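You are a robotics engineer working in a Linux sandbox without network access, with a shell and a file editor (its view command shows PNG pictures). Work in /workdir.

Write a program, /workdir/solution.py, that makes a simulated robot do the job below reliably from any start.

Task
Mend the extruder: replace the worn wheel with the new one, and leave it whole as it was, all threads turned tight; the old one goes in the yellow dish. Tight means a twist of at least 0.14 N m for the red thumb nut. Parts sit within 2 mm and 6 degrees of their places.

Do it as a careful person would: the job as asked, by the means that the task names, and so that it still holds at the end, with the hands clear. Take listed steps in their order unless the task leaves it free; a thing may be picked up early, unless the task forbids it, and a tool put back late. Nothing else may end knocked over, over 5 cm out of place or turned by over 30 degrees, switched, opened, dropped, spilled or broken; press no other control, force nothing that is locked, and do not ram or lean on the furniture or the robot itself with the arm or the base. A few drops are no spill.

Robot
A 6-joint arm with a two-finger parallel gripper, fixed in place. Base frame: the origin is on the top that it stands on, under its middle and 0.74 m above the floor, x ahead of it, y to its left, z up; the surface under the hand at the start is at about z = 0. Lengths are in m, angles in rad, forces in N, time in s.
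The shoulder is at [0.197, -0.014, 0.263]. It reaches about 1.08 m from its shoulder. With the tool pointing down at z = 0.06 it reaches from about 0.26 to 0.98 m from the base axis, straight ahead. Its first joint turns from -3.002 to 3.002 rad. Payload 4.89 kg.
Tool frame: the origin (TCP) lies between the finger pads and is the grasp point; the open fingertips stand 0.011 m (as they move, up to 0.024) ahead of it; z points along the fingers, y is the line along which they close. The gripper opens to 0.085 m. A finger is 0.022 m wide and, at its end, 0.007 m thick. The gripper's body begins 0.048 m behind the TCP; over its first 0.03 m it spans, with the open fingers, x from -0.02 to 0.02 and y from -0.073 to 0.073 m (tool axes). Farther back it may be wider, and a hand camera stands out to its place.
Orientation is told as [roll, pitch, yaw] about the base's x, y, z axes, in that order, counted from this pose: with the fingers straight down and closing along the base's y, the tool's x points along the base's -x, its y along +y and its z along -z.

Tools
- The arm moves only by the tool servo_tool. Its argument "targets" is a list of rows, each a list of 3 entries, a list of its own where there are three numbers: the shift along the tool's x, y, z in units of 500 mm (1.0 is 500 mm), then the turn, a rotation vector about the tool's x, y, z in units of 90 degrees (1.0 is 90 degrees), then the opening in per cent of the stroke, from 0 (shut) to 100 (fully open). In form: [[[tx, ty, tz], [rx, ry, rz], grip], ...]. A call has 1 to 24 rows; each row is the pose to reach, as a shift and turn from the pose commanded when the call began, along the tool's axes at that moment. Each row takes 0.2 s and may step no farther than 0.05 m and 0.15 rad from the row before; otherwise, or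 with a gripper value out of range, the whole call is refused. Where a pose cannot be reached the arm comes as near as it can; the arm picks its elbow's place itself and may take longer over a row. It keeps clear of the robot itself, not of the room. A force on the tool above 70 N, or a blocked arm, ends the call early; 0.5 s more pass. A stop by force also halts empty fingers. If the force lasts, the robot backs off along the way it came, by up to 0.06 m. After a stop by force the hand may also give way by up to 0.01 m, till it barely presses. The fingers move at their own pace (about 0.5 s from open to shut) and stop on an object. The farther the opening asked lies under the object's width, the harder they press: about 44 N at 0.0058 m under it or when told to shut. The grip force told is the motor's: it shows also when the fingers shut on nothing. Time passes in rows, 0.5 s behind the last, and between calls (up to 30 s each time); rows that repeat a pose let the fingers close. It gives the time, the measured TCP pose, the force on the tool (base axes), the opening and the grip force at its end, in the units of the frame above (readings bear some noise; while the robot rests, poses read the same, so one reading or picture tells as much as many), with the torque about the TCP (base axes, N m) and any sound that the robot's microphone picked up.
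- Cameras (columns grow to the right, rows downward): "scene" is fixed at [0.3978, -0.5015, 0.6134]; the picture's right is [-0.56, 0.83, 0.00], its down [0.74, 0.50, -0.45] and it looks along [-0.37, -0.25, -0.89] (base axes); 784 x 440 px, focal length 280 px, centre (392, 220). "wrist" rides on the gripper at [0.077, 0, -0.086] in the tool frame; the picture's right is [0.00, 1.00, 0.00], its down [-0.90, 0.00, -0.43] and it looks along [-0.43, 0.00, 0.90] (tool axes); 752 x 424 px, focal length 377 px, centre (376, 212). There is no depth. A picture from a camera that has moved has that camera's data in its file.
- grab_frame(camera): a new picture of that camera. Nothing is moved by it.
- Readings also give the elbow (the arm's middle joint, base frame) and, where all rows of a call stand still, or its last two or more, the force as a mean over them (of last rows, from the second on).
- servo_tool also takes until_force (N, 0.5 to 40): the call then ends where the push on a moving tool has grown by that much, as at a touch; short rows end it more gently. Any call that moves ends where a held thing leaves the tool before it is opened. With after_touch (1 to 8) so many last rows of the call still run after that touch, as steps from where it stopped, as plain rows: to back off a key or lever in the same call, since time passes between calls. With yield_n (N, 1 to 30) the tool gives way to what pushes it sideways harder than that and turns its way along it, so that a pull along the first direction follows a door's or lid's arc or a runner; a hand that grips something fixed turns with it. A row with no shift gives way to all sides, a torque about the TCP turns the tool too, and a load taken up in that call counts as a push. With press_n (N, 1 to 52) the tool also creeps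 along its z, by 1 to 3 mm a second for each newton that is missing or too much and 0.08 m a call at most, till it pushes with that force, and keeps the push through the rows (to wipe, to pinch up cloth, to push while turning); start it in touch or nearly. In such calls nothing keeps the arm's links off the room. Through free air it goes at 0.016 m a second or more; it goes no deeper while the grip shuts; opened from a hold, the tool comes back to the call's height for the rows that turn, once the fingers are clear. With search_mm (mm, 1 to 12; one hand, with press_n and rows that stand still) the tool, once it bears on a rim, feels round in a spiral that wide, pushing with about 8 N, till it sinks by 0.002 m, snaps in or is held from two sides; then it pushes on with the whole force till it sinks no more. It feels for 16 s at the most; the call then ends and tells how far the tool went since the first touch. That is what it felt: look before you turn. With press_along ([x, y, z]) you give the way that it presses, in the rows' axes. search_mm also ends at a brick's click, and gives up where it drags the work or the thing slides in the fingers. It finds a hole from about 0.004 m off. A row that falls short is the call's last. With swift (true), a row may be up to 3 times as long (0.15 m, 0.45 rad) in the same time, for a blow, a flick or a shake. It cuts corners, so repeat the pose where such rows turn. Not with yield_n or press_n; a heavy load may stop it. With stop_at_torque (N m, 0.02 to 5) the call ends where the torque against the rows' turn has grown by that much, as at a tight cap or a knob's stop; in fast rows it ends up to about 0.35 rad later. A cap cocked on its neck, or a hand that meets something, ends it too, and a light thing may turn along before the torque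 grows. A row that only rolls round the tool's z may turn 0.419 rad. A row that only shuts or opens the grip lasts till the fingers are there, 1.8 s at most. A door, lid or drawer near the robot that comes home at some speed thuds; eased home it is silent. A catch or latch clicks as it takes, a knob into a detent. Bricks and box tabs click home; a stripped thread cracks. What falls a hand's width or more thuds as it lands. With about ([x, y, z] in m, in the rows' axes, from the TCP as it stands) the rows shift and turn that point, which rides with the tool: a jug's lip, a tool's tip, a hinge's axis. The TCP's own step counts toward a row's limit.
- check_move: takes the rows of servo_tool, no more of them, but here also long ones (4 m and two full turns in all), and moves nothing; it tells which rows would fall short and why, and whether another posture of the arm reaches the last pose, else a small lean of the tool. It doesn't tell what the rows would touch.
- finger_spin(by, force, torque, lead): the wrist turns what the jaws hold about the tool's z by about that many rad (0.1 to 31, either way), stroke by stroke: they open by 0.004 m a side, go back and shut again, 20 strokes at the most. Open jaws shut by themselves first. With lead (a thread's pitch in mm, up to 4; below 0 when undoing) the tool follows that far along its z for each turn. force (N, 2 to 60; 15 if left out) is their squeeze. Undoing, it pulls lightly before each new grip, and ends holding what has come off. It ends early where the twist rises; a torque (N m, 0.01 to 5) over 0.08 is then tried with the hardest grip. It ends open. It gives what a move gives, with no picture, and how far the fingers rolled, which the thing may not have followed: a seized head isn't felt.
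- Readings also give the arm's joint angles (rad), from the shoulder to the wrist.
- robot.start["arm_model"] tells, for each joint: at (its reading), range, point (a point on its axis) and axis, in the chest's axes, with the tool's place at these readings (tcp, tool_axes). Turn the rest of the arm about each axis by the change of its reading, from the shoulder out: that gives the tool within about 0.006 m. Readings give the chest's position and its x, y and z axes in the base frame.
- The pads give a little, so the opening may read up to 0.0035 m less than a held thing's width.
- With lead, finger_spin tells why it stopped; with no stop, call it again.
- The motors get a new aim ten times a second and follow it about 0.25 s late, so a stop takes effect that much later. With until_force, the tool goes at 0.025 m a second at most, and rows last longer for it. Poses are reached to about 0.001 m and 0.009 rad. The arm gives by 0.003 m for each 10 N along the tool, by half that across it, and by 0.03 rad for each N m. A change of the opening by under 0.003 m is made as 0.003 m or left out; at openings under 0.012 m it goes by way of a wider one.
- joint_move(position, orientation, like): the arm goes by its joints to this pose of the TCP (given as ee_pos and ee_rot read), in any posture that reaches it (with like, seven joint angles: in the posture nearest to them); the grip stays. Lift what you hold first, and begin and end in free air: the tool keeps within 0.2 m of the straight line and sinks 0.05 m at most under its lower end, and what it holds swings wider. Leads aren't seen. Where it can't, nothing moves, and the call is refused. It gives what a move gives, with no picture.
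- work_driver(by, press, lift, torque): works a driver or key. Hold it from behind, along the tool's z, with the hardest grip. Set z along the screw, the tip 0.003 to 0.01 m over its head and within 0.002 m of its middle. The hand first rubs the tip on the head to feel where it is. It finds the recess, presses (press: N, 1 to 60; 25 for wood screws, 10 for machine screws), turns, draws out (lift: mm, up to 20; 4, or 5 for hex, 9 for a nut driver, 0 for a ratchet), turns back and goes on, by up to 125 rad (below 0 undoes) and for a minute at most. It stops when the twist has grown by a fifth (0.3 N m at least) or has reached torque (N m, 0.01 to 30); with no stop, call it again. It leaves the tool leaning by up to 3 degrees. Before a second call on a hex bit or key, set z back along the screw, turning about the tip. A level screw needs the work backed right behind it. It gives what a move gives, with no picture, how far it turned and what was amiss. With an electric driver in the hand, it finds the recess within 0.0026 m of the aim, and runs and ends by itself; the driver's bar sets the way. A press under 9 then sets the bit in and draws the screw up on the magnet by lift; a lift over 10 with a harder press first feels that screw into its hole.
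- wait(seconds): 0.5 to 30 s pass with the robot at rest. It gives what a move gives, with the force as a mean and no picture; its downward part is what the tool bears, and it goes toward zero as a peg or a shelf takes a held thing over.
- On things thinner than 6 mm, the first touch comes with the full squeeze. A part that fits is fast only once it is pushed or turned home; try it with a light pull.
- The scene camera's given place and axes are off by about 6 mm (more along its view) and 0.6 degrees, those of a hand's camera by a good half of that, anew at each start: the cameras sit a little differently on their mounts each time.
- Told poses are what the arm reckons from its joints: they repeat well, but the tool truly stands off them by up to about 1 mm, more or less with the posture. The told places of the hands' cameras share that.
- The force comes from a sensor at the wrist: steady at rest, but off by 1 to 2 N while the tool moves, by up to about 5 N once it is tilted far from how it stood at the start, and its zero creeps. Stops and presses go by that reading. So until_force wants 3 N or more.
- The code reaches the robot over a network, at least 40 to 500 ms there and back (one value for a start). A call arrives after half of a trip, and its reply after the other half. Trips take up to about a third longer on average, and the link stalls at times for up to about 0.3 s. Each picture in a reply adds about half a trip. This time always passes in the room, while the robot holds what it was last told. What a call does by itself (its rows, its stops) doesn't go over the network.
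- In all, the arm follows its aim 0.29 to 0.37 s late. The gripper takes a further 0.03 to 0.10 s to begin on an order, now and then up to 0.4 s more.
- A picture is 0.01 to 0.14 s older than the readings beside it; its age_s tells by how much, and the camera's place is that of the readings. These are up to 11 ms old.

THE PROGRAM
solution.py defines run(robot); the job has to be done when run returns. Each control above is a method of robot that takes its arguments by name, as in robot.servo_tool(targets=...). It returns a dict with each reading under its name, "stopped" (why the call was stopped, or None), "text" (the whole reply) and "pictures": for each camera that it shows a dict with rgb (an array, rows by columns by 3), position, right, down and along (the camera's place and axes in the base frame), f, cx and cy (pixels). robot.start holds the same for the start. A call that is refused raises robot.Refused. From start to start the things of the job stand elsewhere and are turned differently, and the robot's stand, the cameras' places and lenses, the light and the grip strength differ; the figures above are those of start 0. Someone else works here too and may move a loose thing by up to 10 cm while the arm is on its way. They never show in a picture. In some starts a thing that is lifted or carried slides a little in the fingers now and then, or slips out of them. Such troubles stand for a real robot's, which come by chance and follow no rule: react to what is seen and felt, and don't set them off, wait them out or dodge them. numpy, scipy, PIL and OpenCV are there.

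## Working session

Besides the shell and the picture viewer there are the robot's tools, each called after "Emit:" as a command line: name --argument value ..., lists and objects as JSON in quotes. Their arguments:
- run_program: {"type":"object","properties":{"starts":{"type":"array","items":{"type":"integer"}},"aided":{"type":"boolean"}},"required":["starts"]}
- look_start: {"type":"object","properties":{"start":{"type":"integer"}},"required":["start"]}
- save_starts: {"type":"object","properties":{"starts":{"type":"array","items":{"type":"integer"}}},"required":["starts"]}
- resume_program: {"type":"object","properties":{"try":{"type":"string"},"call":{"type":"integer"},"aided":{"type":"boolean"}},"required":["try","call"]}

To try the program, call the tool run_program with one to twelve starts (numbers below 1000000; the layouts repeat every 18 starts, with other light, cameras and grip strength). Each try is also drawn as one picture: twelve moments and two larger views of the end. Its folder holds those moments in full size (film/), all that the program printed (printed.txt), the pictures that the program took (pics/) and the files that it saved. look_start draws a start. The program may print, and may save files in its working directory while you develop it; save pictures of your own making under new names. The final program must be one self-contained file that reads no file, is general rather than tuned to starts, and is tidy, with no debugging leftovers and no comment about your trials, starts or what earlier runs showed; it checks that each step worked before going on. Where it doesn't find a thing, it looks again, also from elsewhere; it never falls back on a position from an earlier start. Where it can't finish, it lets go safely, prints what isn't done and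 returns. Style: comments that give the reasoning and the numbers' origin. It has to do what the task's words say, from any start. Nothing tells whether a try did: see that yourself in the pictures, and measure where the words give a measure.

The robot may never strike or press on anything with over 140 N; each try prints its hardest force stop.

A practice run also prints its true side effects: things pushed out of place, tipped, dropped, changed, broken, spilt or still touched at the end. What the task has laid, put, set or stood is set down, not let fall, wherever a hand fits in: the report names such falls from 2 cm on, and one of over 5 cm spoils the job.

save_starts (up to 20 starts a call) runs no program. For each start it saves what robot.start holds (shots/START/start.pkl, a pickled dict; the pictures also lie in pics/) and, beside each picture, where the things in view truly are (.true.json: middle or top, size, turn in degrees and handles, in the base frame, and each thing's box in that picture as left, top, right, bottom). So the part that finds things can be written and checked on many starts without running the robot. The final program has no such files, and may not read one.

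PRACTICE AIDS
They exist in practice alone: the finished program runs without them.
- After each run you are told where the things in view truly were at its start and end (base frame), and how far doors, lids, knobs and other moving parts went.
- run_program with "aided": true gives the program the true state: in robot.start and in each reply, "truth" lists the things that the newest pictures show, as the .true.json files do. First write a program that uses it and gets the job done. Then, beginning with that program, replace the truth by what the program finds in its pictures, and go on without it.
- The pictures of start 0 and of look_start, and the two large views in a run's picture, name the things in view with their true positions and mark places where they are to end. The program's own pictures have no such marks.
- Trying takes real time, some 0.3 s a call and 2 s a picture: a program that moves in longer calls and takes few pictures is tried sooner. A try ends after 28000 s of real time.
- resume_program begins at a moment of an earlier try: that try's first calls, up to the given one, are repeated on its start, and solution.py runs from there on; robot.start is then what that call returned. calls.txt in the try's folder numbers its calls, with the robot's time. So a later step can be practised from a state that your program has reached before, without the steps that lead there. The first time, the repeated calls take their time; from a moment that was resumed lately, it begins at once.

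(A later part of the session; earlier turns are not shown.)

```bash
cd /workdir && sed -n 1,520p solution.py
```

```text
"""Mend the extruder: nuts and cover off, worn wheel into the dish, new wheel on, cover and nuts back.

Everything is found in pictures by fitting the outlines of simple solids to edges. Each step begins with
a look, is checked by touch or by sight, and is tried again from what is seen if a part slips or is moved.
Lengths are in m, angles in rad. A pose is (x, y, z, yaw, pitch) of a thing's middle.
"""
import itertools
from dataclasses import dataclass

import cv2
import numpy as np
from scipy import ndimage
from scipy.optimize import least_squares
from scipy.spatial.transform import Rotation

UP = np.array([0.0, 0.0, 1.0])
QUARTER = np.pi / 2


class Setback(Exception):
    """A step went wrong in a way that a fresh look and another try may mend."""


def wrap(angle):
    return (angle + np.pi) % (2 * np.pi) - np.pi


def turn(yaw, pitch=0.0):
    cy, sy, cp, sp = np.cos(yaw), np.sin(yaw), np.cos(pitch), np.sin(pitch)
    return np.array([[cy * cp, -sy, cy * sp], [sy * cp, cy, sy * sp], [-sp, 0.0, cp]])


def posed(points, pose):
    return np.asarray(points) @ turn(pose[3], pose[4]).T + pose[:3]


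def apart(a, b):
    """The level distance between two places or poses."""
    return np.hypot(a[0] - b[0], a[1] - b[1])


def box(low, high):
    return np.array(list(itertools.product(*zip(low, high))), float)


def lattice(low, high, spacing):
    """Points that fill a box."""
    lines = [np.linspace(a, b, int(abs(b - a) / spacing) + 2) for a, b in zip(low, high)]
    return np.array(list(itertools.product(*lines)))


def prism(length, width, radius, low, high):
    """Corners of an upright prism on a rounded rectangle; a cylinder if the radius fills it."""
    angle = (np.arange(32) + 0.5) * np.pi / 16
    way = np.c_[np.cos(angle), np.sin(angle)]
    rim = np.sign(way) * [length / 2 - radius, width / 2 - radius] + radius * way
    return np.vstack([np.c_[rim, np.full(len(rim), z)] for z in (low, high)])


def cylinder(radius, low, high):
    return prism(2 * radius, 2 * radius, radius, low, high)


# ---------------------------------------------------------------- the things and their measures
# Sizes are as the things measure in calibrated pictures and by touch. The extruder's frame has its
# origin on the jig's plate under the shaft, and x along the studs, away from the robot.

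STUD_X, STUD_RADIUS, BORE_RADIUS = 0.038, 0.0024, 0.0027
THREAD_PITCH = 0.8                  # mm, M5
WHEEL_SEAT, SHAFT_TOP = 0.0555, 0.0805
COVER_SEAT, NUT_SEAT, STUD_TOP = 0.0735, 0.0825, 0.0935
THREAD_START = 0.0875               # a loose nut sinks to here over the stud's plain tip
FOOT = box((-0.064, -0.049, 0.0), (0.064, 0.049, 0.006))            # dark, with the nest around it
DECK = box((-0.0497, -0.0228, 0.0457), (0.0497, 0.0228, 0.0548))    # the orange plate
OVERHANG = np.array([0.054, 0.040, 0.046])      # the space under the deck and the guides, and 4 mm around it
FITTING = np.array([0.011, 0.032, 0.063])       # the blue caps on the filament guides, one on each side
IDLER = np.array([0.0165, 0.0, 0.062])          # the dark roller beside the shaft
PLATE_HALF, PLATE_SHIFT, PLATE_THICKNESS = (0.30, 0.12), 0.015, 0.0095
DISH_FLOOR, DISH_WALL = 0.0035, 0.004
# The extruder's fixed blocks as (x from, x to, |y| from, |y| to, top), with x toward the guides:
# foot and nest, deck, guides, idler, shaft, and the two posts with their studs.
BLOCKS = [(-0.064, 0.064, 0, 0.049, 0.006), (-0.050, 0.050, 0, 0.023, WHEEL_SEAT), (0.005, 0.017, 0.014, 0.036, 0.069),
          (0.010, 0.023, 0, 0.007, 0.069), (-0.003, 0.003, 0, 0.003, SHAFT_TOP),
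          (-0.045, -0.031, 0, 0.007, STUD_TOP), (0.031, 0.045, 0, 0.007, STUD_TOP)]
# The guides begin 5.5 mm from the shaft's cross line; pads of 22 mm pass them when set back by 7 mm.
WHEEL_AHEAD = 0.007


@dataclass(frozen=True, eq=False)
class Part:
    name: str
    colour: str           # the picture map in which it stands out
    length: float
    width: float          # across the jaws
    height: float
    solid: np.ndarray     # what makes its outline, about its middle
    x: float = 0.0        # its place on the extruder,
    seat: float = 0.0     # the height of its underside there,
    pin_top: float = 0.0  # and the top of the pins that it goes over

    @property
    def round(self):
        return self.length == self.width

    def mouth(self, face):
        """The mouth of its bore on the upper (1) or lower (-1) face."""
        return cylinder(BORE_RADIUS, face * self.height / 2, face * self.height / 2)

    def half_height(self, pitch):
        return (abs(np.cos(pitch)) * self.height + abs(np.sin(pitch)) * self.length) / 2


# Only the upper 10 mm of a nut are knurled; the narrow boss under them tells which way up it lies.
BOSS_HEIGHT = 0.0028
KNURL, BOSS = cylinder(0.0103, BOSS_HEIGHT - 0.0065, 0.0065), cylinder(0.0063, -0.0065, BOSS_HEIGHT - 0.0065)
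FAR_NUT = Part('far thumb nut', 'red', 0.022, 0.022, 0.013, KNURL, STUD_X, NUT_SEAT, STUD_TOP)
NEAR_NUT = Part('near thumb nut', 'red', 0.022, 0.022, 0.013, KNURL, -STUD_X, NUT_SEAT, STUD_TOP)
WHEEL = cylinder(0.0089, -0.0075, 0.0079)
NEW_WHEEL = Part('new wheel', 'brass', 0.018, 0.018, 0.016, WHEEL, 0.0, WHEEL_SEAT, SHAFT_TOP)
WORN_WHEEL = Part('worn wheel', 'worn', 0.018, 0.018, 0.016, WHEEL, 0.0, WHEEL_SEAT, SHAFT_TOP)
COVER = Part('cover', 'dark', 0.100, 0.046, 0.009, box((-0.0499, -0.0229, -0.0045), (0.0499, 0.0229, 0.0045)),
             0.0, COVER_SEAT, STUD_TOP)
COVER_ON_EDGE = Part('cover', 'dark', 0.100, 0.009, 0.046, COVER.solid[:, [0, 2, 1]])
DISH = Part('dish', 'yellow', 0.090, 0.076, 0.020, prism(0.090, 0.076, 0.008, -0.010, 0.010))
NUTS, WHEELS = (FAR_NUT, NEAR_NUT), (NEW_WHEEL, WORN_WHEEL)

# The task asks for 0.14 N m; the margin covers the sensor's noise and the drag of the fingers.
TIGHTEN_TO = 0.25

# Heights of the TCP over the plate: carried parts clear the nuts by 14 mm at CARRY, the camera sees
# a hand's reach around at CLOSE and the whole plate at WIDE. SEARCH (base frame) is above all table things.
CARRY, CLOSE, WIDE, SEARCH = 0.137, 0.150, 0.300, 0.42
# The fingers open 6 mm a side around a part, and are told 10 mm under its width: that is the full
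# squeeze, and if they find nothing they do not swing on down into the plate. Their tips keep 2.5 mm off it.
ROOMY, SQUEEZE, TIP_GAP = 0.012, 0.010, 0.0025
# How far the hand can pitch at plate height while its camera and its links still pass over loose parts.
PITCH_BACK, PITCH_FORTH = -0.45, 0.85
WRIST = 0.24                        # from the TCP up to the wrist's middle
NEAREST = 0.30                      # any nearer to the first joint, check_move has the wrist meet the shoulder
DISH_MATCH = 0.3                    # glare can take over half of its outline, and nothing else is like it
TRIES = 8


def fingertip(opening):
    """How far the fingertips stand below the TCP; they swing on an arc from 24 mm (shut) to 11 mm (open)."""
    return float(np.interp(opening, [0, 0.022, 0.034, 0.046, 0.060, 0.085],
                           [0.0242, 0.024, 0.0231, 0.0215, 0.0187, 0.011]))


def finger_boxes(opening):
    """Pads, their backs, knuckles and links as (low, high) corners, from the TCP in the hand's axes."""
    inner, tip = opening / 2, -fingertip(opening)
    side = [(0.011, inner + 0.0075, 0.0, 0.038), (0.0075, inner + 0.0155, 0.006, 0.038),
            (0.014, inner + 0.018, 0.036, 0.070), (0.014, inner + 0.038, 0.042, 0.070),
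            (0.020, min(inner + 0.055, 0.073), 0.055, 0.070)]
    return [((-half, sign * inner, tip + low), (half, sign * outer, tip + high))
            for half, outer, low, high in side for sign in (-1, 1)]


# The gripper's body as the robot's description gives it, the camera's housing around its place, and the wrist.
BODY_BOXES = [((-0.020, -0.073, 0.048), (0.020, 0.073, 0.078)), ((-0.105, -0.045, 0.065), (0.040, 0.045, 0.110)),
              ((-0.060, -0.060, 0.130), (0.060, 0.060, 0.300))]


def hand_around(width):
    """The hand open around something, and its pads nearly shut on it: nothing else may stand in their way."""
    return finger_boxes(width + ROOMY) + finger_boxes(width + 0.004)[:2] + BODY_BOXES


def underside(boxes, pitch=0.0):
    """The lowest points of pitched boxes, about 1 cm apart."""
    points = np.vstack([lattice(*corners, 0.01) for corners in boxes]) @ turn(0, pitch).T
    points = points[np.argsort(points[:, 2])]
    return points[np.unique(np.round(points[:, :2] / 0.004), axis=0, return_index=True)[1]]


# ---------------------------------------------------------------- pictures

# Middle and half width of each colour's hue, in degrees. Hue stays put under shade and glare.
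HUES = {'red': (-1, 9), 'orange': (19, 8), 'brass': (37, 11), 'yellow': (51, 15), 'blue': (215, 25)}


class Camera:
    """A pinhole camera at its told pose, corrected by its mount's error (shift and turn in its own axes)."""

    def __init__(self, picture, mount):
        told = np.array([picture['right'], picture['down'], picture['along']], float)
        self.position = np.array(picture['position']) + mount[:3] @ told
        self.axes = Rotation.from_rotvec(mount[3:]).as_matrix() @ told
        self.f, self.centre = picture['f'], np.array([picture['cx'], picture['cy']]) - 0.5

    def project(self, points):
        local = (points - self.position) @ self.axes.T
        return self.centre + self.f * local[..., :2] / np.maximum(local[..., 2:], 1e-3)

    def ray(self, pixel):
        return np.r_[(pixel - self.centre) / self.f, 1.0] @ self.axes

    def refer_to(self, origin, axes):
        """Take places in another frame from now on."""
        self.position, self.axes = (self.position - origin) @ axes, self.axes @ axes


def sample(image, pixels, outside=0):
    """The image between its pixels, at a list or a table of places."""
    table = np.clip(pixels, -9, 9999).astype(np.float32).reshape(len(pixels), -1, 2)
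    values = cv2.remap(image, table[..., 0], table[..., 1], cv2.INTER_LINEAR, borderValue=outside)
    return values.reshape(pixels.shape[:-1] + image.shape[2:])


class View:
    """A picture, freed of its colour cast, with its camera, its colour maps and the region that the fingers hide."""

    def __init__(self, picture, mount=(0.0,) * 6, cast=1.0, fingers=()):
        self.picture, self.fingers, self.camera, self.maps = picture, fingers, Camera(picture, np.array(mount)), {}
        self.rgb = cv2.GaussianBlur((np.asarray(picture['rgb']) / 255 / cast).astype(np.float32), (0, 0), 0.7)
        self.hidden = self.mask(fingers)
        self.hidden[:3] = self.hidden[-3:] = self.hidden[:, :3] = self.hidden[:, -3:] = 1

    def mask(self, solids):
        mask = np.zeros(self.rgb.shape[:2], np.uint8)
        for solid in solids:
            corners = np.round(self.camera.project(solid)).clip(-9999, 9999).astype(np.int32)
            cv2.fillConvexPoly(mask, cv2.convexHull(corners), 1)
        return mask

    def map(self, colour):
        """Higher where a pixel has that colour. 'dark' and 'steel' are logarithms, so only their steps count."""
        if colour == 'worn':
            # The worn wheel is dark but for a light red band, and the dish's floor is dim in the hand's shadow.
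            return self.map('dark') + self.map('red') - self.map('yellow') / 2
        if colour not in self.maps:
            hue, saturation, value = cv2.split(cv2.cvtColor(self.rgb, cv2.COLOR_RGB2HSV))
            # The 0.04 keeps the grain of nearly black pixels from counting as colour or contrast.
            vivid = np.clip((saturation * value / (value + 0.04) - 0.2) / 0.25, 0, 1)
            if colour in HUES:
                middle, half = HUES[colour]
                off = np.abs((hue - middle + 180) % 360 - 180)
                self.maps[colour] = vivid * np.clip((half - off) / 4 + 0.5, 0, 1)
            else:
                self.maps[colour] = {'vivid': vivid, 'dark': -np.log(value + 0.04),
                                     'steel': np.log(self.rgb.min(axis=2) + 0.04)}[colour]
        return self.maps[colour]

    def share(self, colour, solid):
        """The mean of a colour map over what shows of a solid."""
        inside = self.mask([solid]) > self.hidden
        return float(self.map(colour)[inside].mean()) if inside.any() else 0.0

    def blobs(self, colour, z, smallest, largest):
        """Places of the patches of a colour that would have a diameter in that range at the height z."""
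        mask = cv2.morphologyEx((self.map(colour) > 0.4).astype(np.uint8), cv2.MORPH_CLOSE, np.ones((3, 3), np.uint8))
        places = []
        for contour in cv2.findContours(mask, cv2.RETR_EXTERNAL, cv2.CHAIN_APPROX_NONE)[0]:
            hull = cv2.convexHull(contour)
            moments = cv2.moments(hull)
            if moments['m00'] < 4:
                continue
            ray = self.camera.ray(np.array([moments['m10'], moments['m01']]) / moments['m00'])
            depth = (z - self.camera.position[2]) / min(ray[2], -1e-3)
            area = (moments['m00'] + cv2.arcLength(hull, True) / 2) / np.linalg.norm(ray)
            if smallest < 2 * np.sqrt(area / np.pi) * depth / self.camera.f < largest:
                places.append(self.camera.position + depth * ray)
        return places


def trace(view, camera, solid, colour, reach):
    """Look for a convex solid's edge within `reach` pixels of its outline.

    Returns points of the outline (as blends of the solid's corners), their outward normals, the edge
    found along each normal, and how clear it is, from 0 to 1. The colour map tells which edge is the
    solid's own; the steepest change of the picture tells exactly where it lies.
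    """
    corners = camera.project(solid)
    first = cv2.convexHull(corners.astype(np.float32), returnPoints=False)[:, 0]
    second = np.roll(first, -1)
    sides = corners[second] - corners[first]
    lengths = np.linalg.norm(sides, axis=1) + 1e-9
    ends = np.cumsum(lengths)
    along = np.linspace(0, ends[-1], int(np.clip(ends[-1] / 3, 24, 160)), endpoint=False)
    side, rows = np.searchsorted(ends, along, side='right'), np.arange(len(along))
    rest = (ends[side] - along) / lengths[side]
    blend = np.zeros((len(along), len(solid)))
    blend[rows, first[side]] = rest
    blend[rows, second[side]] += 1 - rest
    points = camera.project(blend @ solid)
    normals = sides[side][:, ::-1] * [1, -1] / lengths[side, None]

    # Samples lie half a pixel apart: the map's drop is taken over 4 pixels, the slope over one.
    steps = np.arange(-reach - 2, reach + 2.1, 0.5)
    lines = points[:, None] + normals[:, None] * steps[:, None]
    member, rgb, steps = sample(view.map(colour), lines), sample(view.rgb, lines), steps[4:-4]
    drop = np.clip(member[:, :-8] - member[:, 8:], 0, 0.6)
    slope = np.linalg.norm(rgb[:, 5:-3] - rgb[:, 3:-5], axis=2)
    level = 2 * np.linalg.norm(rgb, axis=2).mean(axis=1, keepdims=True) + 0.1
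    score = drop * slope / level * (1 - 0.5 * (steps / reach) ** 2)
    best = score.argmax(axis=1).clip(1, len(steps) - 2)
    before, peak, after = (slope[rows, best + k] for k in (-1, 0, 1))
    between = np.clip((after - before) / (2 * np.maximum(2 * peak - before - after, 1e-6)), -1, 1)
    edges = points + normals * (steps[best] + 0.5 * between)[:, None]
    clear = np.clip(score[rows, best] / 0.015, 0, 1) * (drop[rows, best] > 0.12)
    seen = (sample(view.hidden, points, 1) | sample(view.hidden, edges, 1)) == 0
    return blend[seen], normals[seen], edges[seen], clear[seen]


def fit(scene, guess, spread, reaches=(8, 4, 2.5), stiffness=0.5):
    """Adjust values till the outlines of scene(values), a list of (view, camera, solid, colour), lie on edges.

    `spread` is how far each value may be off (0 holds it); going that far costs as much as one edge
    point that misses by `stiffness` pixels. Returns the values and, for each solid, the share of its
    visible outline that lies on a clear edge (nan where it is out of sight).
    """
    guess, spread = np.array(guess, float), np.array(spread, float)
    scale = np.diag(spread)[spread > 0]
    change = np.zeros(len(scale))

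    def misses(trial):
        items = scene(guess + trial @ scale)
        return [((camera.project(blend @ solid) - edges) * normals).sum(axis=1)
                for (_, camera, solid, _), (blend, normals, edges, _) in zip(items, traces)]

    def residuals(trial):
        # Cauchy's loss, on the edges alone: one that is far off belongs to something else.
        miss = np.concatenate(misses(trial)) / (reach / 4)
        return np.r_[np.sign(miss) * np.sqrt(np.log1p(miss ** 2) * weight) * reach / 4, trial * stiffness]

    for reach in reaches:
        traces = [trace(*item, reach) for item in scene(guess + change @ scale)]
        weight = np.concatenate([clear for *_, clear in traces])
        change = least_squares(residuals, change, max_nfev=15).x
    matches = [np.mean((np.abs(miss) < 1.3) * clear) if len(miss) > 8 else np.nan
               for miss, (*_, clear) in zip(misses(change), traces)]
    return guess + change @ scale, np.array(matches)


def mean_match(matches):
    seen = matches[~np.isnan(matches)]
    return float(seen.mean()) if len(seen) else 0.0


def fit_solids(views, solids, pose, spread, reaches=(8, 4, 2.5)):
    """The pose of a rigid group of (solid, colour) in these views, and how well it matches."""
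    pose, matches = fit(lambda p: [(view, view.camera, posed(solid, p), colour)
                                   for view in views for solid, colour in solids], pose, spread, reaches)
    return pose, mean_match(matches)


def fit_loose(part, views, pose, spread, reaches=(8, 4, 2.5)):
    """The same for a loose part. A round one also shows the mouth of its bore, on the face turned to the camera."""
    shown = [(view, part.solid, part.colour) for view in views]
    for view in views if part.round else ():
        sight = view.camera.position - pose[:3]
        facing = turn(pose[3], pose[4])[:, 2] @ sight / np.linalg.norm(sight)
        if abs(facing) > 0.5:
            shown.append((view, part.mouth(np.sign(facing)), 'dark'))
    pose, matches = fit(lambda p: [(view, view.camera, posed(solid, p), colour) for view, solid, colour in shown],
                        pose, spread, reaches)
    return pose, mean_match(matches)


def coloured_as(part, pose, views):
    """Glare may pale a part in one view, so the most colourful view counts."""
    solid = posed(part.solid, pose)
    if part.colour not in HUES:
        # The worn wheel has a red band and mirrors the dish, but no one hue fills much more than half of it.
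        return max(view.share(colour, solid) for view in views for colour in HUES) < 0.65
    return max(view.share(part.colour, solid) for view in views) > 0.45


def turned_over(pose):
    """A nut's other pose with the same outline: the knurl stays, and the boss changes sides."""
    pitch = pose[4] - np.pi if pose[4] > 1 - np.pi else pose[4] + np.pi
    return np.r_[posed(BOSS_HEIGHT * UP, pose), pose[3], pitch]


def upside_down(pose, upright_z, before):
    """A nut stays as it was stood. One that has fallen or rolled is upside down if its knurl lies lower by the boss."""
    if before is not None and apart(pose, before) < 0.005 and abs(np.sin(before[4])) < 0.5:
        return np.cos(before[4]) < 0
    return 0.5 < (upright_z - pose[2]) / BOSS_HEIGHT < 1.5


def fit_any_way_up(part, views, guess):
    """Fit a part as it stands; if that is poor, also lying on its side. The dish stays on the plate."""
    spread = [0.003, 0.003, 0.004 * (part is not DISH), 0.1 * (not part.round), 0]
    pose, match = fit_loose(part, views, guess, spread)
    if not part.round or match > 0.9:
        return pose, match
    lying = [fit_loose(part, views, np.r_[guess[:2], guess[2] + (part.width - part.height) / 2, yaw, -QUARTER],
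                       [0.003, 0.003, 0.004, 0.4, 0], (8, 5, 3, 2.5)) for yaw in np.arange(4) * np.pi / 4]
    side, side_match = max(lying, key=lambda way: way[1])
    if part in NUTS:
        other = np.r_[turned_over(side)[:3], side[3] + np.pi, -QUARTER]
        side = max(side, other, key=lambda way: sum(view.share('red', posed(BOSS, way)) for view in views))
    return (pose, match) if match > side_match else (side, side_match)


def on_extruder(part):
    return part.solid + [part.x, 0, part.seat + part.height / 2], part.colour


ASSEMBLED = [on_extruder(part) for part in (FAR_NUT, NEAR_NUT, COVER)]


def nut_pairs(view):
    """Poses of the extruder that pairs of red patches, a stud spacing apart, would stand for."""
    level = PLATE_THICKNESS + NUT_SEAT + FAR_NUT.height / 2
    for a, b in itertools.combinations(view.blobs('red', level, 0.012, 0.036), 2):
        middle, gap = (a + b) / 2, b - a
        if abs(np.linalg.norm(gap) - 2 * STUD_X) < 0.012:
            gap *= np.sign(gap[:2] @ middle[:2])
            yield np.array([middle[0], middle[1], PLATE_THICKNESS, np.arctan2(gap[1], gap[0]), 0.0])


class Bench:
    """The jig and the table around it, seen from above on a grid in the extruder's frame."""

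    CELL = 0.002
    X, Y = np.meshgrid(np.arange(-0.44, 0.44, CELL), np.arange(-0.34, 0.34, CELL), indexing='ij')

    def __init__(self, pose, facing):
        self.pose, self.facing = pose.copy(), facing
        self.past_edge = np.maximum(np.abs(self.X) - PLATE_HALF[0],
                                    np.abs(self.Y - facing * PLATE_SHIFT) - PLATE_HALF[1])
        # Deck, cover and nuts overhang the plate and hide it from the camera.
        self.head = posed(box((-0.051, -0.024, 0.045), (0.051, 0.024, NUT_SEAT + FAR_NUT.height)), pose)

    def under(self, pose, length, width):
        """The cells of a rectangle about a pose."""
        local = (self.points(0.0) - pose[:3]) @ turn(pose[3])
        return (np.abs(local[..., 0]) < length / 2) & (np.abs(local[..., 1]) < width / 2)

    def cells(self, points):
        local = (points - self.pose[:3]) @ turn(self.pose[3])
        index = np.round((local[..., :2] - [self.X[0, 0], self.Y[0, 0]]) / self.CELL).astype(int)
        return tuple(np.moveaxis(index.clip(0, np.array(self.X.shape) - 1), -1, 0))

    def points(self, height):
        return posed(np.dstack([self.X, self.Y, np.full(self.X.shape, height)]), self.pose)

    def flatten(self, view, image, height):
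        """An image laid on the level plane at that height, and where the view shows that plane."""
        pixels = view.camera.project(self.points(height))
        hidden = view.hidden | view.mask([self.head] if height < WHEEL_SEAT else [])
        return sample(image, pixels), sample(hidden, pixels, 1) == 0

    def cast(self, views):
        """The tint that light and camera give to the plate, which is a neutral pale grey."""
        flats = [self.flatten(view, view.rgb, 0.0) for view in views]
        colour = np.median(np.vstack([rgb[seen & (self.past_edge < -0.035)] for rgb, seen in flats]), axis=0)
        return colour / colour.mean()

    def likely_poses(self, part, views, level, region, count):
        """Where in the region a patch of the part's shape and colour stands out most from its surroundings."""
        height = level + part.height / 2
        yaws = [0.0] if part.round else np.arange(12) * np.pi / 12
        x, y = np.meshgrid(*[np.arange(-38, 39) * self.CELL] * 2, indexing='ij')
        total, seen_by = np.zeros((2, len(yaws)) + self.X.shape)
        for view in views:
            image, seen = self.flatten(view, view.map(part.colour), height)
            layers = np.dstack([image * seen, seen]).astype(np.float32)
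            for k, yaw in enumerate(yaws):
                u, v = x * np.cos(yaw) + y * np.sin(yaw), y * np.cos(yaw) - x * np.sin(yaw)
                out = np.maximum(abs(u) - part.length / 2, abs(v) - part.width / 2)
                out = np.hypot(x, y) - part.width / 2 if part.round else out
                # The ring keeps 5 mm off, since a slanting view draws a part out by about half its height.
                core, ring = (cv2.filter2D(layers, -1, kernel / kernel.sum(), borderType=cv2.BORDER_CONSTANT)
                              for kernel in (out < -0.001, (out > 0.005) & (out < 0.011)))
                enough = (core[..., 1] > 0.6) & (ring[..., 1] > 0.35)
                step = core[..., 0] / np.maximum(core[..., 1], 0.1) - ring[..., 0] / np.maximum(ring[..., 1], 0.1)
                total[k] += enough * np.tanh(step)
                seen_by[k] += enough
        score, poses = total / (seen_by + 0.2) * region, []
        while len(poses) < count and score.max() > 0.15:
            k, i, j = np.unravel_index(score.argmax(), score.shape)
            poses.append(np.r_[posed([self.X[i, j], self.Y[i, j], height], self.pose), self.pose[3] + yaws[k], 0.0])
            score[:, np.hypot(self.X - self.X[i, j], self.Y - self.Y[i, j]) < 0.8 * part.width] = 0
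        return poses

    def slanting_cover(self, views, region):
        """The cover's middle and axes at whatever slant it has, and how well that matches.

        Random poses climb to where their silhouettes take in the most dark pixels and the fewest others;
        the best of them, and the likeliest level ones on the plate and on the extruder, are then fitted to edges.
        Darkness outside the region or on the extruder's foot tells nothing; where the deck should show, it does.
        """
        plate, maps = self.points(0.0)[region], []
        for view in views:
            telling = (view.mask([plate]) > view.mask([posed(FOOT, self.pose)])) | view.mask([posed(DECK, self.pose)])
            # Broad shadows are taken off. Even under glare the cover is then darker than the plate by 0.3.
            dark = np.clip(ndimage.white_tophat(view.map('dark'), 91) / 0.25 - 1, -1, 1)
            maps.append(np.minimum(np.minimum(dark, 1 - 2 * view.map('vivid')), telling) * (1 - view.hidden))
        half = COVER.solid[-1]
        points = lattice(-0.85 * half, 0.85 * half, 0.012)

        def score(trials):
            axes = Rotation.from_rotvec(trials[:, 3:]).as_matrix()
            placed = points @ axes.transpose(0, 2, 1) + trials[:, None, :3]
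            total = -100 * np.maximum(self.pose[2] - PLATE_THICKNESS - placed[..., 2].min(axis=1), 0)
            for view, image in zip(views, maps):
                sight = trials[:, :3] - view.camera.position
                area = np.abs(np.einsum('ni,nij->nj', sight, axes)) @ (half[2] / half) / np.linalg.norm(sight, axis=1)
                total += area * sample(image, view.camera.project(placed)).mean(axis=1)
            return total

        random = np.random.default_rng(0)
        trials = np.c_[random.choice(plate, 30000) + np.outer(random.uniform(0, 0.11, 30000), UP),
                       Rotation.random(30000, random).as_rotvec()]
        trials = trials[np.argsort(-score(trials))[:200]]
        for size in np.geomspace(1, 0.1, 30):
            moved = trials + random.normal(size=(20, *trials.shape)) * size * np.repeat([0.01, 0.3], 3)
            moved[0] = trials
            trials = moved[score(moved.reshape(-1, 6)).reshape(20, -1).argmax(axis=0), np.arange(len(trials))]

        def scene(values):
            solid = Rotation.from_rotvec(values[3:]).apply(COVER.solid) + values[:3]
            return [(view, view.camera, solid, COVER.colour) for view in views]

        level = (self.likely_poses(COVER, views, 0.0, self.past_edge < 0.03, 4)
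                 + self.likely_poses(COVER, views, COVER_SEAT, self.under(self.pose, 0.17, 0.09), 3))
```

```bash
cd /workdir && sed -n 520,1050p solution.py
```

```text
                 + self.likely_poses(COVER, views, COVER_SEAT, self.under(self.pose, 0.17, 0.09), 3))
        guesses = [*trials[np.argsort(-score(trials))[:60:3]], *(np.r_[pose[:3], pose[3] * UP] for pose in level)]
        values, matches = max((fit(scene, guess, np.repeat([0.005, 0.1], 3), (12, 8, 4, 2.5)) for guess in guesses),
                              key=lambda item: np.nansum(item[1]))
        return values[:3], Rotation.from_rotvec(values[3:]).as_matrix(), mean_match(matches)

    def bare(self, views, ignore=()):
        """The cells that some view shows as plain and pale, and those that only the solids in `ignore` hide."""
        bare, covered, taken = np.zeros((3,) + self.X.shape, bool)
        for view in views:
            # Shadows here are soft, so a band-pass tells the edges of things from them.
            dark = view.map('dark')
            busy = np.abs(cv2.GaussianBlur(dark, (0, 0), 1) - cv2.GaussianBlur(dark, (0, 0), 2.5)) > 0.035
            plain = ~ndimage.binary_dilation(busy, np.ones((3, 3)))
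            plain &= (view.map('vivid') < 0.6) & (dark < np.median(dark) + 1.3)
            ignored = cv2.dilate(view.mask(ignore), np.ones((11, 11), np.uint8))
            flat, seen = self.flatten(view, np.dstack([plain, ignored]), 0.0)
            bare |= seen & (flat[..., 0] > flat[..., 1])
            covered |= seen & (flat[..., 1] > 0)
            taken |= seen & ~flat.any(axis=2)
        bare |= covered & ~taken
        # An enclosed plain patch no larger than the dish is the top of something, or glare on it.
        labels = ndimage.label(bare)[0]
        return bare & (np.bincount(labels.ravel())[labels] * self.CELL ** 2 > DISH.length * DISH.width)

    def open_table(self, views):
        """Where parts may lie: around the plate, up to the foot of the leaflet, which shows them in print."""
        seen = np.any([self.flatten(view, view.hidden, 0.0)[1] for view in views], axis=0)
        beside = seen & ~self.bare(views) & (self.past_edge > 0) & (np.abs(self.X) < 0.15)
        large = self.Y[ndimage.binary_opening(beside, np.ones((25, 25)))]
        left, right = large[large > 0].min(initial=1), large[large < 0].max(initial=-1)
        return (self.past_edge < 0.2) & (self.Y < left + 0.02) & (self.Y > right - 0.02)

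    def heights(self, bare, fitted, dish=None, loose=()):
        """How high things may stand on each cell; `fitted` are the parts on the extruder, `loose` small ones' poses."""
        bare = bare | self.under(self.pose, *2 * FOOT[-1, :2])
        # Specks are grain, and the plate's edge shows as a line that is thinner than any part.
        bare = np.where(np.abs(self.past_edge) < 0.012,
                        *(~ndimage.binary_opening(~bare, np.ones((size, size))) for size in (8, 3)))
        # No loose thing is higher than a nut on its side; beside the plate a leaflet may rise at about 55 degrees.
        heights = np.where(bare, -PLATE_THICKNESS * (self.past_edge > 0.004),
                           FAR_NUT.width * np.ceil(np.maximum(1, 1.4 * self.past_edge / FAR_NUT.width)))
        if dish is not None:
            heights[self.under(dish, DISH.length, DISH.width)] = DISH.height
            heights[self.under(dish, DISH.length - 2 * DISH_WALL, DISH.width - 2 * DISH_WALL)] = DISH_FLOOR
        for pose in loose:
            cells = apart(self.points(0.0).T, pose).T < FAR_NUT.width / 2
            heights[cells] = np.maximum(heights[cells], FAR_NUT.width)
        x, y = self.facing * self.X, np.abs(self.Y)
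        for x_from, x_to, y_from, y_to, top in BLOCKS:
            heights[(x >= x_from) & (x <= x_to) & (y >= y_from) & (y <= y_to)] = top
        for part in fitted:
            cells = (np.abs(self.X - part.x) <= part.length / 2) & (y <= part.width / 2)
            heights[cells] = np.maximum(heights[cells], part.seat + part.height)
        return heights


class Relief:
    """Heights over the bench, and the room that they leave."""

    def __init__(self, bench, heights):
        self.bench, self.heights, self.tops = bench, heights, np.unique(heights)[1:]
        distance = ndimage.distance_transform_edt
        self.distances = np.array([(distance(heights < top) - distance(heights >= top)) * bench.CELL
                                   for top in self.tops] + [np.ones(heights.shape)])

    def top(self, place):
        return self.heights[self.bench.cells(place)]

    def gaps(self, points):
        """How far each point stays from what stands as high as it; below zero, how deep it is in."""
        bands = np.searchsorted(self.tops, points[..., 2] - self.bench.pose[2] - 0.0005)
        return self.distances[(bands, *self.bench.cells(points))]

    def room(self, points, places, yaws):
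        """The least gap of these points, for each yaw and place that they are put at."""
        return np.array([self.gaps(places[:, None] + points @ turn(yaw).T).min(axis=1) for yaw in yaws])

# ---------------------------------------------------------------- the arm

FINGERS_DOWN = np.diag([-1.0, 1.0, -1.0])       # the tool's axes at zero roll, pitch and yaw


def yaw_and_pitch(attitude):
    return np.array([np.arctan2(-attitude[0, 1], attitude[1, 1]), -np.arcsin(attitude[2, 0])])


class Arm:
    """Absolute moves on top of servo_tool, whose rows count from the pose last commanded.

    The hand's axes are x away from the camera, y along the jaws and z up the fingers, so that
    turn(yaw, pitch) is its attitude, and a pitch above zero lifts the camera.
    """

    def __init__(self, robot):
        self.robot, self.reply, self.grip = robot, robot.start, 100.0
        model = robot.start['arm_model']
        self.axis = np.array(robot.start['chest position']) + np.array(model['point'][0])
        # With the fingers down, the tool stands this far beside the plane in which the arm folds.
        self.offset = abs((np.array(model['point'][6]) - model['point'][0]) @ np.array(model['axis'][1]))
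        self.aim, self.aim_attitude = self.position, self.attitude

    @property
    def position(self):
        return np.array(self.reply['ee_pos'])

    @property
    def attitude(self):
        return Rotation.from_euler('xyz', self.reply['ee_rot']).as_matrix()

    @property
    def yaw(self):
        return yaw_and_pitch(self.aim_attitude)[0]

    @property
    def opening(self):
        return self.reply['gripper_width']

    @property
    def squeezing(self):
        return self.opening - 0.085 * self.grip / 100 > 0.003

    def holds(self, part):
        """The pads give, so a held part may read up to 3.5 mm narrower than it is."""
        return self.squeezing and -0.0036 < self.opening - part.width < 0.003

    def bearing(self, place):
        return np.arctan2(place[1] - self.axis[1], place[0] - self.axis[0])

    def distance(self, place):
        return apart(place, self.axis)

    def swing(self, place):
        """The first joint's angle with the fingers down over this place."""
        return self.bearing(place) - np.arcsin(np.minimum(self.offset / self.distance(place), 1.0))

    def can_face(self, place, yaw):
        """Whether the last joint (3.05 rad either way) has that yaw in its range, with some to spare."""
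        return np.abs(wrap(yaw - self.swing(place))) < 2.8

    def rotation(self, place, yaw, pitch):
        """The change of yaw and pitch on the way to a pose, turning the way that keeps the wrist in range."""
        start, swings = yaw_and_pitch(self.aim_attitude), (self.swing(self.aim), self.swing(place))
        change = wrap(swings[1] - swings[0]) + wrap(yaw - swings[1]) - wrap(start[0] - swings[0])
        if np.linalg.norm(place - self.aim) < 0.1 and abs(wrap(change)) < 0.1:
            change = wrap(change)
        return np.array([change, pitch - start[1]])

    def row(self, shift, rotation):
        tool = self.aim_attitude @ FINGERS_DOWN
        target = turn(*yaw_and_pitch(self.aim_attitude) + rotation) @ FINGERS_DOWN
        vector = Rotation.from_matrix(tool.T @ target).as_rotvec()
        if abs(rotation[0]) > np.pi:    # the long way round
            vector *= 1 - 2 * np.pi / np.linalg.norm(vector)
        return [list(shift @ tool / 0.5), list(vector / QUARTER), self.grip]

    def reaches(self, place, yaw, pitch):
        """Whether the hand can go over a place at its present height, and straight down to it."""
        over, rotation = np.r_[place[:2], self.aim[2]] - self.aim, self.rotation(place, yaw, pitch)
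        rows = [self.row(share * over, share * rotation) for share in (0.25, 0.5, 0.75, 1)]
        return 'would fall short' not in self.robot.check_move(targets=rows + [self.row(place - self.aim, rotation)])

    def move(self, place, yaw=None, pitch=None, opening=None, step=0.04, rest=0, **guards):
        """Go straight to a pose; what is left out stays. Returns whether a guard or the arm's reach ended it early."""
        if opening is not None:
            self.grip = float(np.clip(100 * opening / 0.085, 0, 100))
        place, now = np.array(place, float), yaw_and_pitch(self.aim_attitude)
        yaw, pitch = now[0] if yaw is None else yaw, now[1] if pitch is None else pitch
        while True:
            shift, rotation = place - self.aim, self.rotation(place, yaw, pitch)
            # Rows keep under the 0.05 m and 0.15 rad allowed, and a call's turn under half a circle.
            count = int(max(np.ceil(np.linalg.norm(shift) / step), np.ceil(np.linalg.norm(rotation) / 0.125), 1))
            shares = np.arange(1, min(count, 24 - rest) + 1) / count
            rows = [self.row(share * shift, share * rotation) for share in shares]
            self.reply = self.robot.servo_tool(targets=rows + rows[-1:] * (rest if shares[-1] == 1 else 0), **guards)
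            stopped = self.reply['stopped'] or ''
            if 'as much as was asked' in stopped and shift.any():
                # After a touch the commanded pose stays on the move's line.
                self.aim = self.aim + shift * ((self.position - self.aim) @ shift) / (shift @ shift)
                return True
            if stopped or 'press_n' in guards or 'out of reach' in self.reply['text']:
                self.aim, self.aim_attitude = self.position, self.attitude
                if stopped and not guards:
                    raise Setback('a part slipped out of the fingers' if 'left the tool' in stopped else stopped)
                return True
            # The arm lands on a grid of about 1 mm and half a degree, so its readings mend the tally only in part.
            reached = turn(*yaw_and_pitch(self.aim_attitude) + shares[-1] * rotation)
            error = Rotation.from_matrix(reached.T @ self.attitude).as_rotvec()
            self.aim_attitude = reached @ Rotation.from_rotvec(0.3 * error).as_matrix()
            self.aim = 0.7 * (self.aim + shares[-1] * shift) + 0.3 * self.position
            if shares[-1] == 1:
                return False

    def rise(self, z, step=0.02):
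        if self.aim[2] < z - 0.002:
            self.move([self.aim[0], self.aim[1], z], step=step)

    def lower(self, z, force, step=0.002):
        """Go straight down to z; returns whether something was touched on the way."""
        return self.move([self.aim[0], self.aim[1], z], step=step, until_force=force)

    def sweep(self, place, yaw):
        """Go to a place around the base rather than across it, at the greater of the two heights."""
        z = max(self.aim[2], place[2])
        self.rise(z)
        first, span = self.bearing(self.aim), self.bearing(place) - self.bearing(self.aim)
        legs, near = int(abs(span) / 0.6) + 1, self.distance(self.aim)
        for share in np.arange(1, legs) / legs:
            radius, angle = near + share * (self.distance(place) - near), first + share * span
            self.move([self.axis[0] + radius * np.cos(angle), self.axis[1] + radius * np.sin(angle), z], angle, 0.0)
        if z > place[2] + 0.01:
            self.move([place[0], place[1], z], yaw, 0.0)
        self.move(place, yaw, 0.0, rest=1)

    def settle(self, place, yaw, pitch):
        """Come to rest on the grid point nearest to a place."""
        for _ in range(4):
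            if self.move(place, yaw, pitch, step=0.02, rest=1) or apart(self.position, place) < 0.0006:
                break

    def jaws(self, opening):
        self.grip = float(np.clip(100 * opening / 0.085, 0, 100))
        self.reply = self.robot.servo_tool(targets=[[[0, 0, 0], [0, 0, 0], self.grip]])

    def spin(self, **how):
        """Call finger_spin, and return why it stopped."""
        self.reply = self.robot.finger_spin(**how)
        self.grip = max(100 * (self.opening - SQUEEZE * (self.reply['finger_force'] > 5)) / 0.085, 0.0)
        self.aim, self.aim_attitude = self.position, self.attitude
        return self.reply['stopped'] or ''


# ---------------------------------------------------------------- the job

class Eyes:
    """Where things are: the hand camera, its calibration, and what it has last seen."""

    def __init__(self, robot):
        self.robot, self.arm = robot, Arm(robot)
        self.mount, self.cast = np.zeros(6), 1.0                    # the hand camera's errors
        self.extruder = np.array([0, 0, PLATE_THICKNESS, 0, 0.0])   # its pose, refreshed at every step
        self.bench, self.open_table = None, None
        self.fitted = {FAR_NUT, NEAR_NUT, COVER, WORN_WHEEL}        # the parts that are on the extruder
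        self.last_seen = {}                                         # the loose ones, as last seen or left
        self.dish_place = None                                      # where the dish stood at first

    def level(self, height):
        return self.extruder[2] + height

    def at(self, x, z=0.0):
        return posed([x, 0.0, z], self.extruder)

    def home(self, part):
        """The pose of a part on its seat."""
        return np.r_[self.at(part.x, part.seat + part.height / 2), self.extruder[3], 0.0]

    def yaws(self, place, *turns):
        return [yaw for yaw in self.extruder[3] + np.array(turns) if self.arm.can_face(place, yaw)]

    def overswing(self, place, allowed=0.1):
        """How much farther right than for the extruder the arm swings to bring its wrist over a place.

        The leaflet stands along the plate's left side. If the base does too, the shoulder may meet it,
        and, being 0.14 m from the first joint, then pushes it on by 14 mm for each 0.1 rad.
        """
        beside = (self.arm.axis - self.extruder[:3]) @ turn(self.extruder[3])[:, 1] > 0
        return beside * np.maximum(self.arm.swing(self.extruder) - self.arm.swing(place) - allowed, 0)

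    def travel(self, place, yaw, pitch=0.0, opening=None, rest=0):
        """Up, across above the extruder's height, and down. The fingers open or shut only while they are above it."""
        self.arm.rise(self.level(CARRY))
        over = np.r_[place[:2], max(self.level(CARRY), place[2])]
        self.arm.move(over, yaw, pitch, opening, rest=rest)
        if over[2] > place[2]:
< truncated lines 275-279 >
...ingers = [box(*ends) @ self.arm.attitude.T + self.arm.position for ends in finger_boxes(self.arm.opening)]
        return View(picture, self.mount, self.cast, fingers)

    def corrected(self, views):
        return [View(view.picture, self.mount, self.cast, view.fingers) for view in views]

    def look_from(self, place, height, yaw):
        """Empty fingers open wide, out of the picture's middle."""
        opening = None if self.arm.squeezing else 0.085
        self.travel([place[0], place[1], self.level(height)], yaw, opening=opening, rest=2)
        return self.look()

    def overview(self):
        return [self.look_from(self.extruder, WIDE, self.yaws(self.extruder, QUARTER, -QUARTER)[0])]

    def from_both_sides(self, x=0.0, height=WIDE):
        return [self.look_from(self.at(x), height, yaw) for yaw in self.yaws(self.at(x), -QUARTER, QUARTER)]

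    def off_the_base(self, distance):
        """The bench's cells that far from the first joint. The robot's own foot is as dark as the cover."""
        return self.arm.distance(self.bench.points(0.0).T).T > distance

    # -------- finding the extruder and calibrating the camera on it

    def places_to_search(self):
        """The dish lies by the extruder and shows best from afar; then red pairs, then all the reach ahead."""
        arm = self.arm
        pictures = [self.robot.grab_frame(camera='scene')['pictures']['scene'], *self.robot.start['pictures'].values()]
        views = [self.look()] + [View(picture) for picture in pictures]
        places = [place for sizes in ((0.08, 0.102), (0.06, 0.12)) for view in views
                  for place in view.blobs('yellow', 0.025, *sizes)]
        places += [pose[:3] for view in views for pose in nut_pairs(view)] + [arm.position]
        angles = sorted(np.arange(-2, 2.1, 0.8), key=lambda angle: abs(angle - arm.bearing(arm.position)))
        places += [arm.axis + 0.55 * turn(angle)[:, 0] for angle in angles]
        tried = []
        for place in places:
            reachable = 0.2 < arm.distance(place) < 0.95 and abs(arm.bearing(place)) < 2.4
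            if reachable and all(apart(place, other) > 0.12 for other in tried):
                tried.append(place)
                yield arm.axis + np.clip(arm.distance(place), 0.42, 0.75) * turn(arm.bearing(place))[:, 0]

    def fit_mount(self, views, *stages):
        """Fit the extruder's pose and the camera's mount together, and return how well its worst part matches.

        Views from opposite sides tell the two apart. The mount is held stiffly to the 3 to 5 mm and
        0.006 rad that it may be off, since the points of one edge err together. Each stage names the
        solids to use, and how far to look for their edges.
        """
        def scene(values):
            return [(view, camera, posed(solid, values), colour) for view in views
                    for camera in [Camera(view.picture, values[5:])] for solid, colour in solids]

        spread = [0.005, 0.005, 0, 0.05, 0] + [0.003, 0.003, 0.005] + [0.006] * 3
        values = np.r_[self.extruder, self.mount]
        for solids, reaches in stages:
            values, matches = fit(scene, values, spread, reaches, stiffness=2)
        match = min(mean_match(column) for column in matches.reshape(len(views), -1).T)
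        if match > 0.45:
            self.extruder, self.mount = values[:5], values[5:]
        return match

    def find_extruder(self):
        """The leaflet shows the extruder life-size, but only the real one fits from opposite sides."""
        self.arm.rise(SEARCH)
        for place in self.places_to_search():
            found = []
            for side in (0, QUARTER, -QUARTER):
                self.arm.sweep([place[0], place[1], SEARCH], self.arm.bearing(place) + side)
                view = self.look()
                found += [fit_solids([view], ASSEMBLED, pose, [0.005, 0.005, 0, 0.1, 0], (4, 2.5))
                          for pose in nut_pairs(view)]
            tried = []
            for pose, match in sorted(found, key=lambda item: -item[1]):
                reachable = 0.28 < self.arm.distance(pose) < 0.9
                if match < 0.35 or not reachable or any(apart(pose, other) < 0.03 for other in tried):
                    continue
                tried.append(pose)
                self.extruder, views = pose, []
                # Not all from over its middle, where its turn and the camera's would look alike.
                for x, side in ((0.10, -QUARTER), (0.05, 0), (0, QUARTER)):
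                    for yaw in self.yaws(self.at(x), side):
                        self.arm.sweep(self.at(x, WIDE), yaw)
                        views.append(self.look())
                self.cast = self.cast * Bench(pose, 1).cast(views)
                views = self.corrected(views)
                # The nuts go first: nothing near them is red, so they are caught from farthest off.
                if self.fit_mount(views, (ASSEMBLED[:2], (30, 20)), (ASSEMBLED, (14, 7, 4, 2.5))) > 0.45:
                    return views
        raise Setback('the extruder was not found')

    def survey(self):
        """A touch on the cover gives the true height; close views then fix the camera to a few tenths of a mm."""
        wide = self.find_extruder()
        expected = self.level(NUT_SEAT) + fingertip(0)
        self.travel(self.at(0, CARRY), self.yaws(self.extruder, QUARTER, -QUARTER)[0], opening=0.0)
        if self.arm.lower(expected + 0.012, 4, step=0.004) or not self.arm.lower(expected - 0.015, 4, step=0.001):
            raise Setback('the cover is not where it was seen')
        self.extruder[2] += self.arm.position[2] - expected
        close = [self.look_from(self.extruder, CARRY + 0.005, yaw)
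                 for yaw in self.yaws(self.extruder, QUARTER, 0, -QUARTER)]
        if self.fit_mount(close + wide, (ASSEMBLED, (12, 6, 3, 2.5))) <= 0.45:
            raise Setback('the extruder does not look as it should')
        close, wide = self.corrected(close), self.corrected(wide)
        cap = box((-0.003,) * 3, (0.003,) * 3)
        blue = {end: sum(view.share('blue', posed(cap + FITTING * [end, side, 1], self.extruder))
                         for view in close + wide for side in (-1, 1)) for end in (-1, 1)}
        self.bench = Bench(self.extruder, max(blue, key=blue.get))
        self.open_table = self.bench.open_table(wide) & self.off_the_base(NEAREST - 0.06)
        for part, least in ((DISH, DISH_MATCH), (NEW_WHEEL, 0.45)):
            for pose in self.spot(part, wide, least)[:1]:
                self.last_seen[part] = pose
        self.dish_place = self.last_seen.get(DISH)

    # -------- the extruder's state

    def inspect(self):
        """Look at the extruder from its end and its side, and find its pose anew: it has 1 mm of play in its nest."""
        yaws = sorted(self.yaws(self.extruder, 0, QUARTER, -QUARTER)[:2], key=lambda yaw: abs(wrap(yaw - self.arm.yaw)))
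        views = [self.look_from(self.extruder, CARRY + 0.005, yaw) for yaw in yaws]
        pose, match = max((fit_solids(views, [solid], self.extruder, [0.002, 0.002, 0, 0.02, 0])
                           for solid in (on_extruder(COVER), (DECK, 'orange'))), key=lambda item: item[1])
        if match > 0.55:
            self.extruder = pose
        return views

    def on_pin(self, part, views):
        """The part's pose if it is over its pins, be it on its seat or held up above it; else None."""
        # Brass mirrors the deck, so of the new wheel only the top face counts.
        solid = part.solid[part.solid[:, 2] > 0] if part is NEW_WHEEL else part.solid
        home, free = self.home(part), 0.03 * (not part.round)
        highest = part.pin_top - part.seat
        best, best_match = None, 0.5
        for lift, pitch in itertools.product(np.arange(0, highest, 0.004), (0,) if part.round else (0, -0.12, 0.12)):
            pose, match = fit_solids(views, [(solid, part.colour)], home + [0, 0, lift, 0, pitch],
                                     [0.001, 0.001, 0.002, free, free], (5, 3, 2.5))
            if (match > best_match and apart(pose, home) < 0.003 and -0.002 < pose[2] - home[2] < highest + 0.001
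                    and coloured_as(part, pose, views)):
                best, best_match = pose, match
            if best_match > 0.75:
                break
        (self.fitted.discard if best is None else self.fitted.add)(part)
        return best

    def seated(self, part, pose):
        """The task allows 2 mm; 0.03 rad lifts the cover's end by about as much."""
        return pose is not None and pose[2] - self.home(part)[2] < 0.002 and abs(pose[4]) < 0.03

    def mouth_of_thread(self, nut, views):
        """Where a loose nut rests on its stud. The cover has play on the studs, so the stud itself is sought."""
        stud, match = fit_solids(views, [(cylinder(STUD_RADIUS, NUT_SEAT, STUD_TOP), 'steel')],
                                 np.r_[self.at(nut.x), 0, 0], [0.001, 0.001, 0, 0, 0], (4, 2.5))
        place = stud if match > 0.5 else self.at(nut.x)
        return np.r_[place[:2], self.level(THREAD_START + nut.height / 2), self.extruder[3], 0.0]

    # -------- loose parts

    def spot(self, part, views, least):
        """Poses at which the part matches at least so well, the likeliest first."""
        bench, before = self.bench, self.last_seen.get(part)
        # The extruder's own dark foot and motor are ruled out, as far as the part could not lie there.
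        taken = bench.under(self.extruder, *((0.10, 0.046) if part.round else (0.15, 0.12)))
        region, guesses = self.open_table & ~taken, []
        # The dish gets guesses of its own: its shaded corners look like brass, and the worn wheel is dim in them.
        if part in WHEELS and DISH in self.last_seen:
            in_dish = bench.under(self.last_seen[DISH], DISH.length, DISH.width)
            region, guesses = region & ~in_dish, bench.likely_poses(part, views, DISH_FLOOR, in_dish, 5)
        guesses += bench.likely_poses(part, views, 0.0, region, 5)
        if part.round and (part in NUTS) == (COVER in self.fitted):
            guesses += bench.likely_poses(part, views, part.seat, bench.under(self.extruder, 0.105, 0.052), 2)
        # A nut or a wheel is not to be taken for the other one, nor the worn wheel for the idler.
        twins = [self.home(twin) if twin in self.fitted else self.last_seen.get(twin)
                 for pair in (NUTS, WHEELS) for twin in pair if part in pair and twin is not part]
        twins += [posed(IDLER * [bench.facing, 1, 1], self.extruder)] * (part is WORN_WHEEL)
        found = []
        for guess in guesses:
            pose, match = fit_any_way_up(part, views, guess)
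            if (match > least and abs(pose[2] - guess[2]) < 0.016 and coloured_as(part, pose, views)
                    and all(twin is None or np.linalg.norm(pose[:3] - twin[:3]) > 0.013 for twin in twins)):
                if part in NUTS and not pose[4] and upside_down(pose, guess[2], before):
                    pose = turned_over(pose)
                if before is not None:
                    match -= apart(pose, before)
                    if not part.round:
                        # Both ends look alike; the one nearest to the last known keeps the cover as it was.
                        pose[3] = before[3] + wrap(2 * (pose[3] - before[3])) / 2
                found.append((match, pose))
        return [pose for _, pose in sorted(found, key=lambda item: -item[0])]

    def look_closely(self, place):
        """Two views at right angles, with the camera neither behind the extruder nor out by the leaflet."""
        def drawback(yaw):
            line = place - np.outer([0, 0.03, 0.06, 0.1], turn(yaw)[:, 0])
            cells = self.bench.cells(line)
            behind = (np.abs(self.bench.X[cells]) < 0.06) & (np.abs(self.bench.Y[cells]) < 0.033)
            return 9 * behind[1:3].any() + 90 * max(self.bench.past_edge[cells][3] - 0.03, 0)

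        # From up to 5 cm farther along the plate the view is as good, and the arm swings less.
        place = place[:3] + min(0.4 * self.overswing(place), 0.05) * turn(self.extruder[3])[:, 0]
        yaws = sorted(self.yaws(place, 0, QUARTER, -QUARTER, np.pi),
                      key=lambda yaw: drawback(yaw) + abs(wrap(yaw - self.arm.yaw)))
        second = next(yaw for yaw in yaws[1:] if abs(wrap(yaw - yaws[0])) < 2)
        return [self.look_from(place, CLOSE, yaw) for yaw in (yaws[0], second)]

    def places_to_look(self, part):
        """Where the part was last seen, then wherever wide views from several sides suggest."""
        if part in self.last_seen:
            yield self.last_seen[part]
        for x in (0.0, 0.17, -0.08):
            yield from self.spot(part, self.from_both_sides(x), 0.4)[:2]

    def find(self, part):
        """A loose thing's pose, and close views of it from above."""
        # A part in the open matches by over 0.8, and look-alikes by less. Less will do once no such match is
        # found anywhere, but not for the cover, which is then on a slant.
        for least in {DISH: [DISH_MATCH], COVER: [0.8]}.get(part, [0.8, 0.6]):
            for place in self.places_to_look(part):
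                for _ in range(2):
                    views = self.look_closely(place)
                    poses = self.spot(part, views, least)
                    if not poses:
                        break
                    if apart(poses[0], place) < 0.04:
                        self.last_seen[part] = poses[0]
                        return poses[0], views
                    place = poses[0]
        raise Setback(f'the {part.name} was not found')


class Hands(Eyes):
    """Taking, carrying and setting down."""

    def __init__(self, robot):
        super().__init__(robot)
        self.held = None            # the part in the fingers,
        self.in_hand = None         # its pose in the hand's axes,
        self.in_hand_match = 0.0    # and how well the picture matched that pose when it was taken
        self.way_back = {}          # where parts stood on the plate when they were last picked up
        self.tried_at = []          # where the hand has already set about freeing the cover

    @staticmethod
    def grip_offset(part, part_pitch=0.0, pitch=0.0, ahead=0.0):
        """Where a part's middle is to be in the hand's axes: the lowest corner of the pads just clears its support."""
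        above_tips = part.half_height(part_pitch) - TIP_GAP - 0.011 * abs(np.sin(pitch))
        # Pitched pads hold a standing part well only toward that corner.
        ahead += 0.011 * pitch * abs(np.cos(part_pitch))
        return np.array([ahead, 0.0, above_tips]) @ turn(0, pitch) - fingertip(part.width) * UP

    @staticmethod
    def hand_points(part, offset, pitch):
        """The underside of the open hand, from the middle of the part."""
        return underside(hand_around(part.width), pitch) - turn(0, pitch) @ offset

    def relief(self, views, ignore=()):
```

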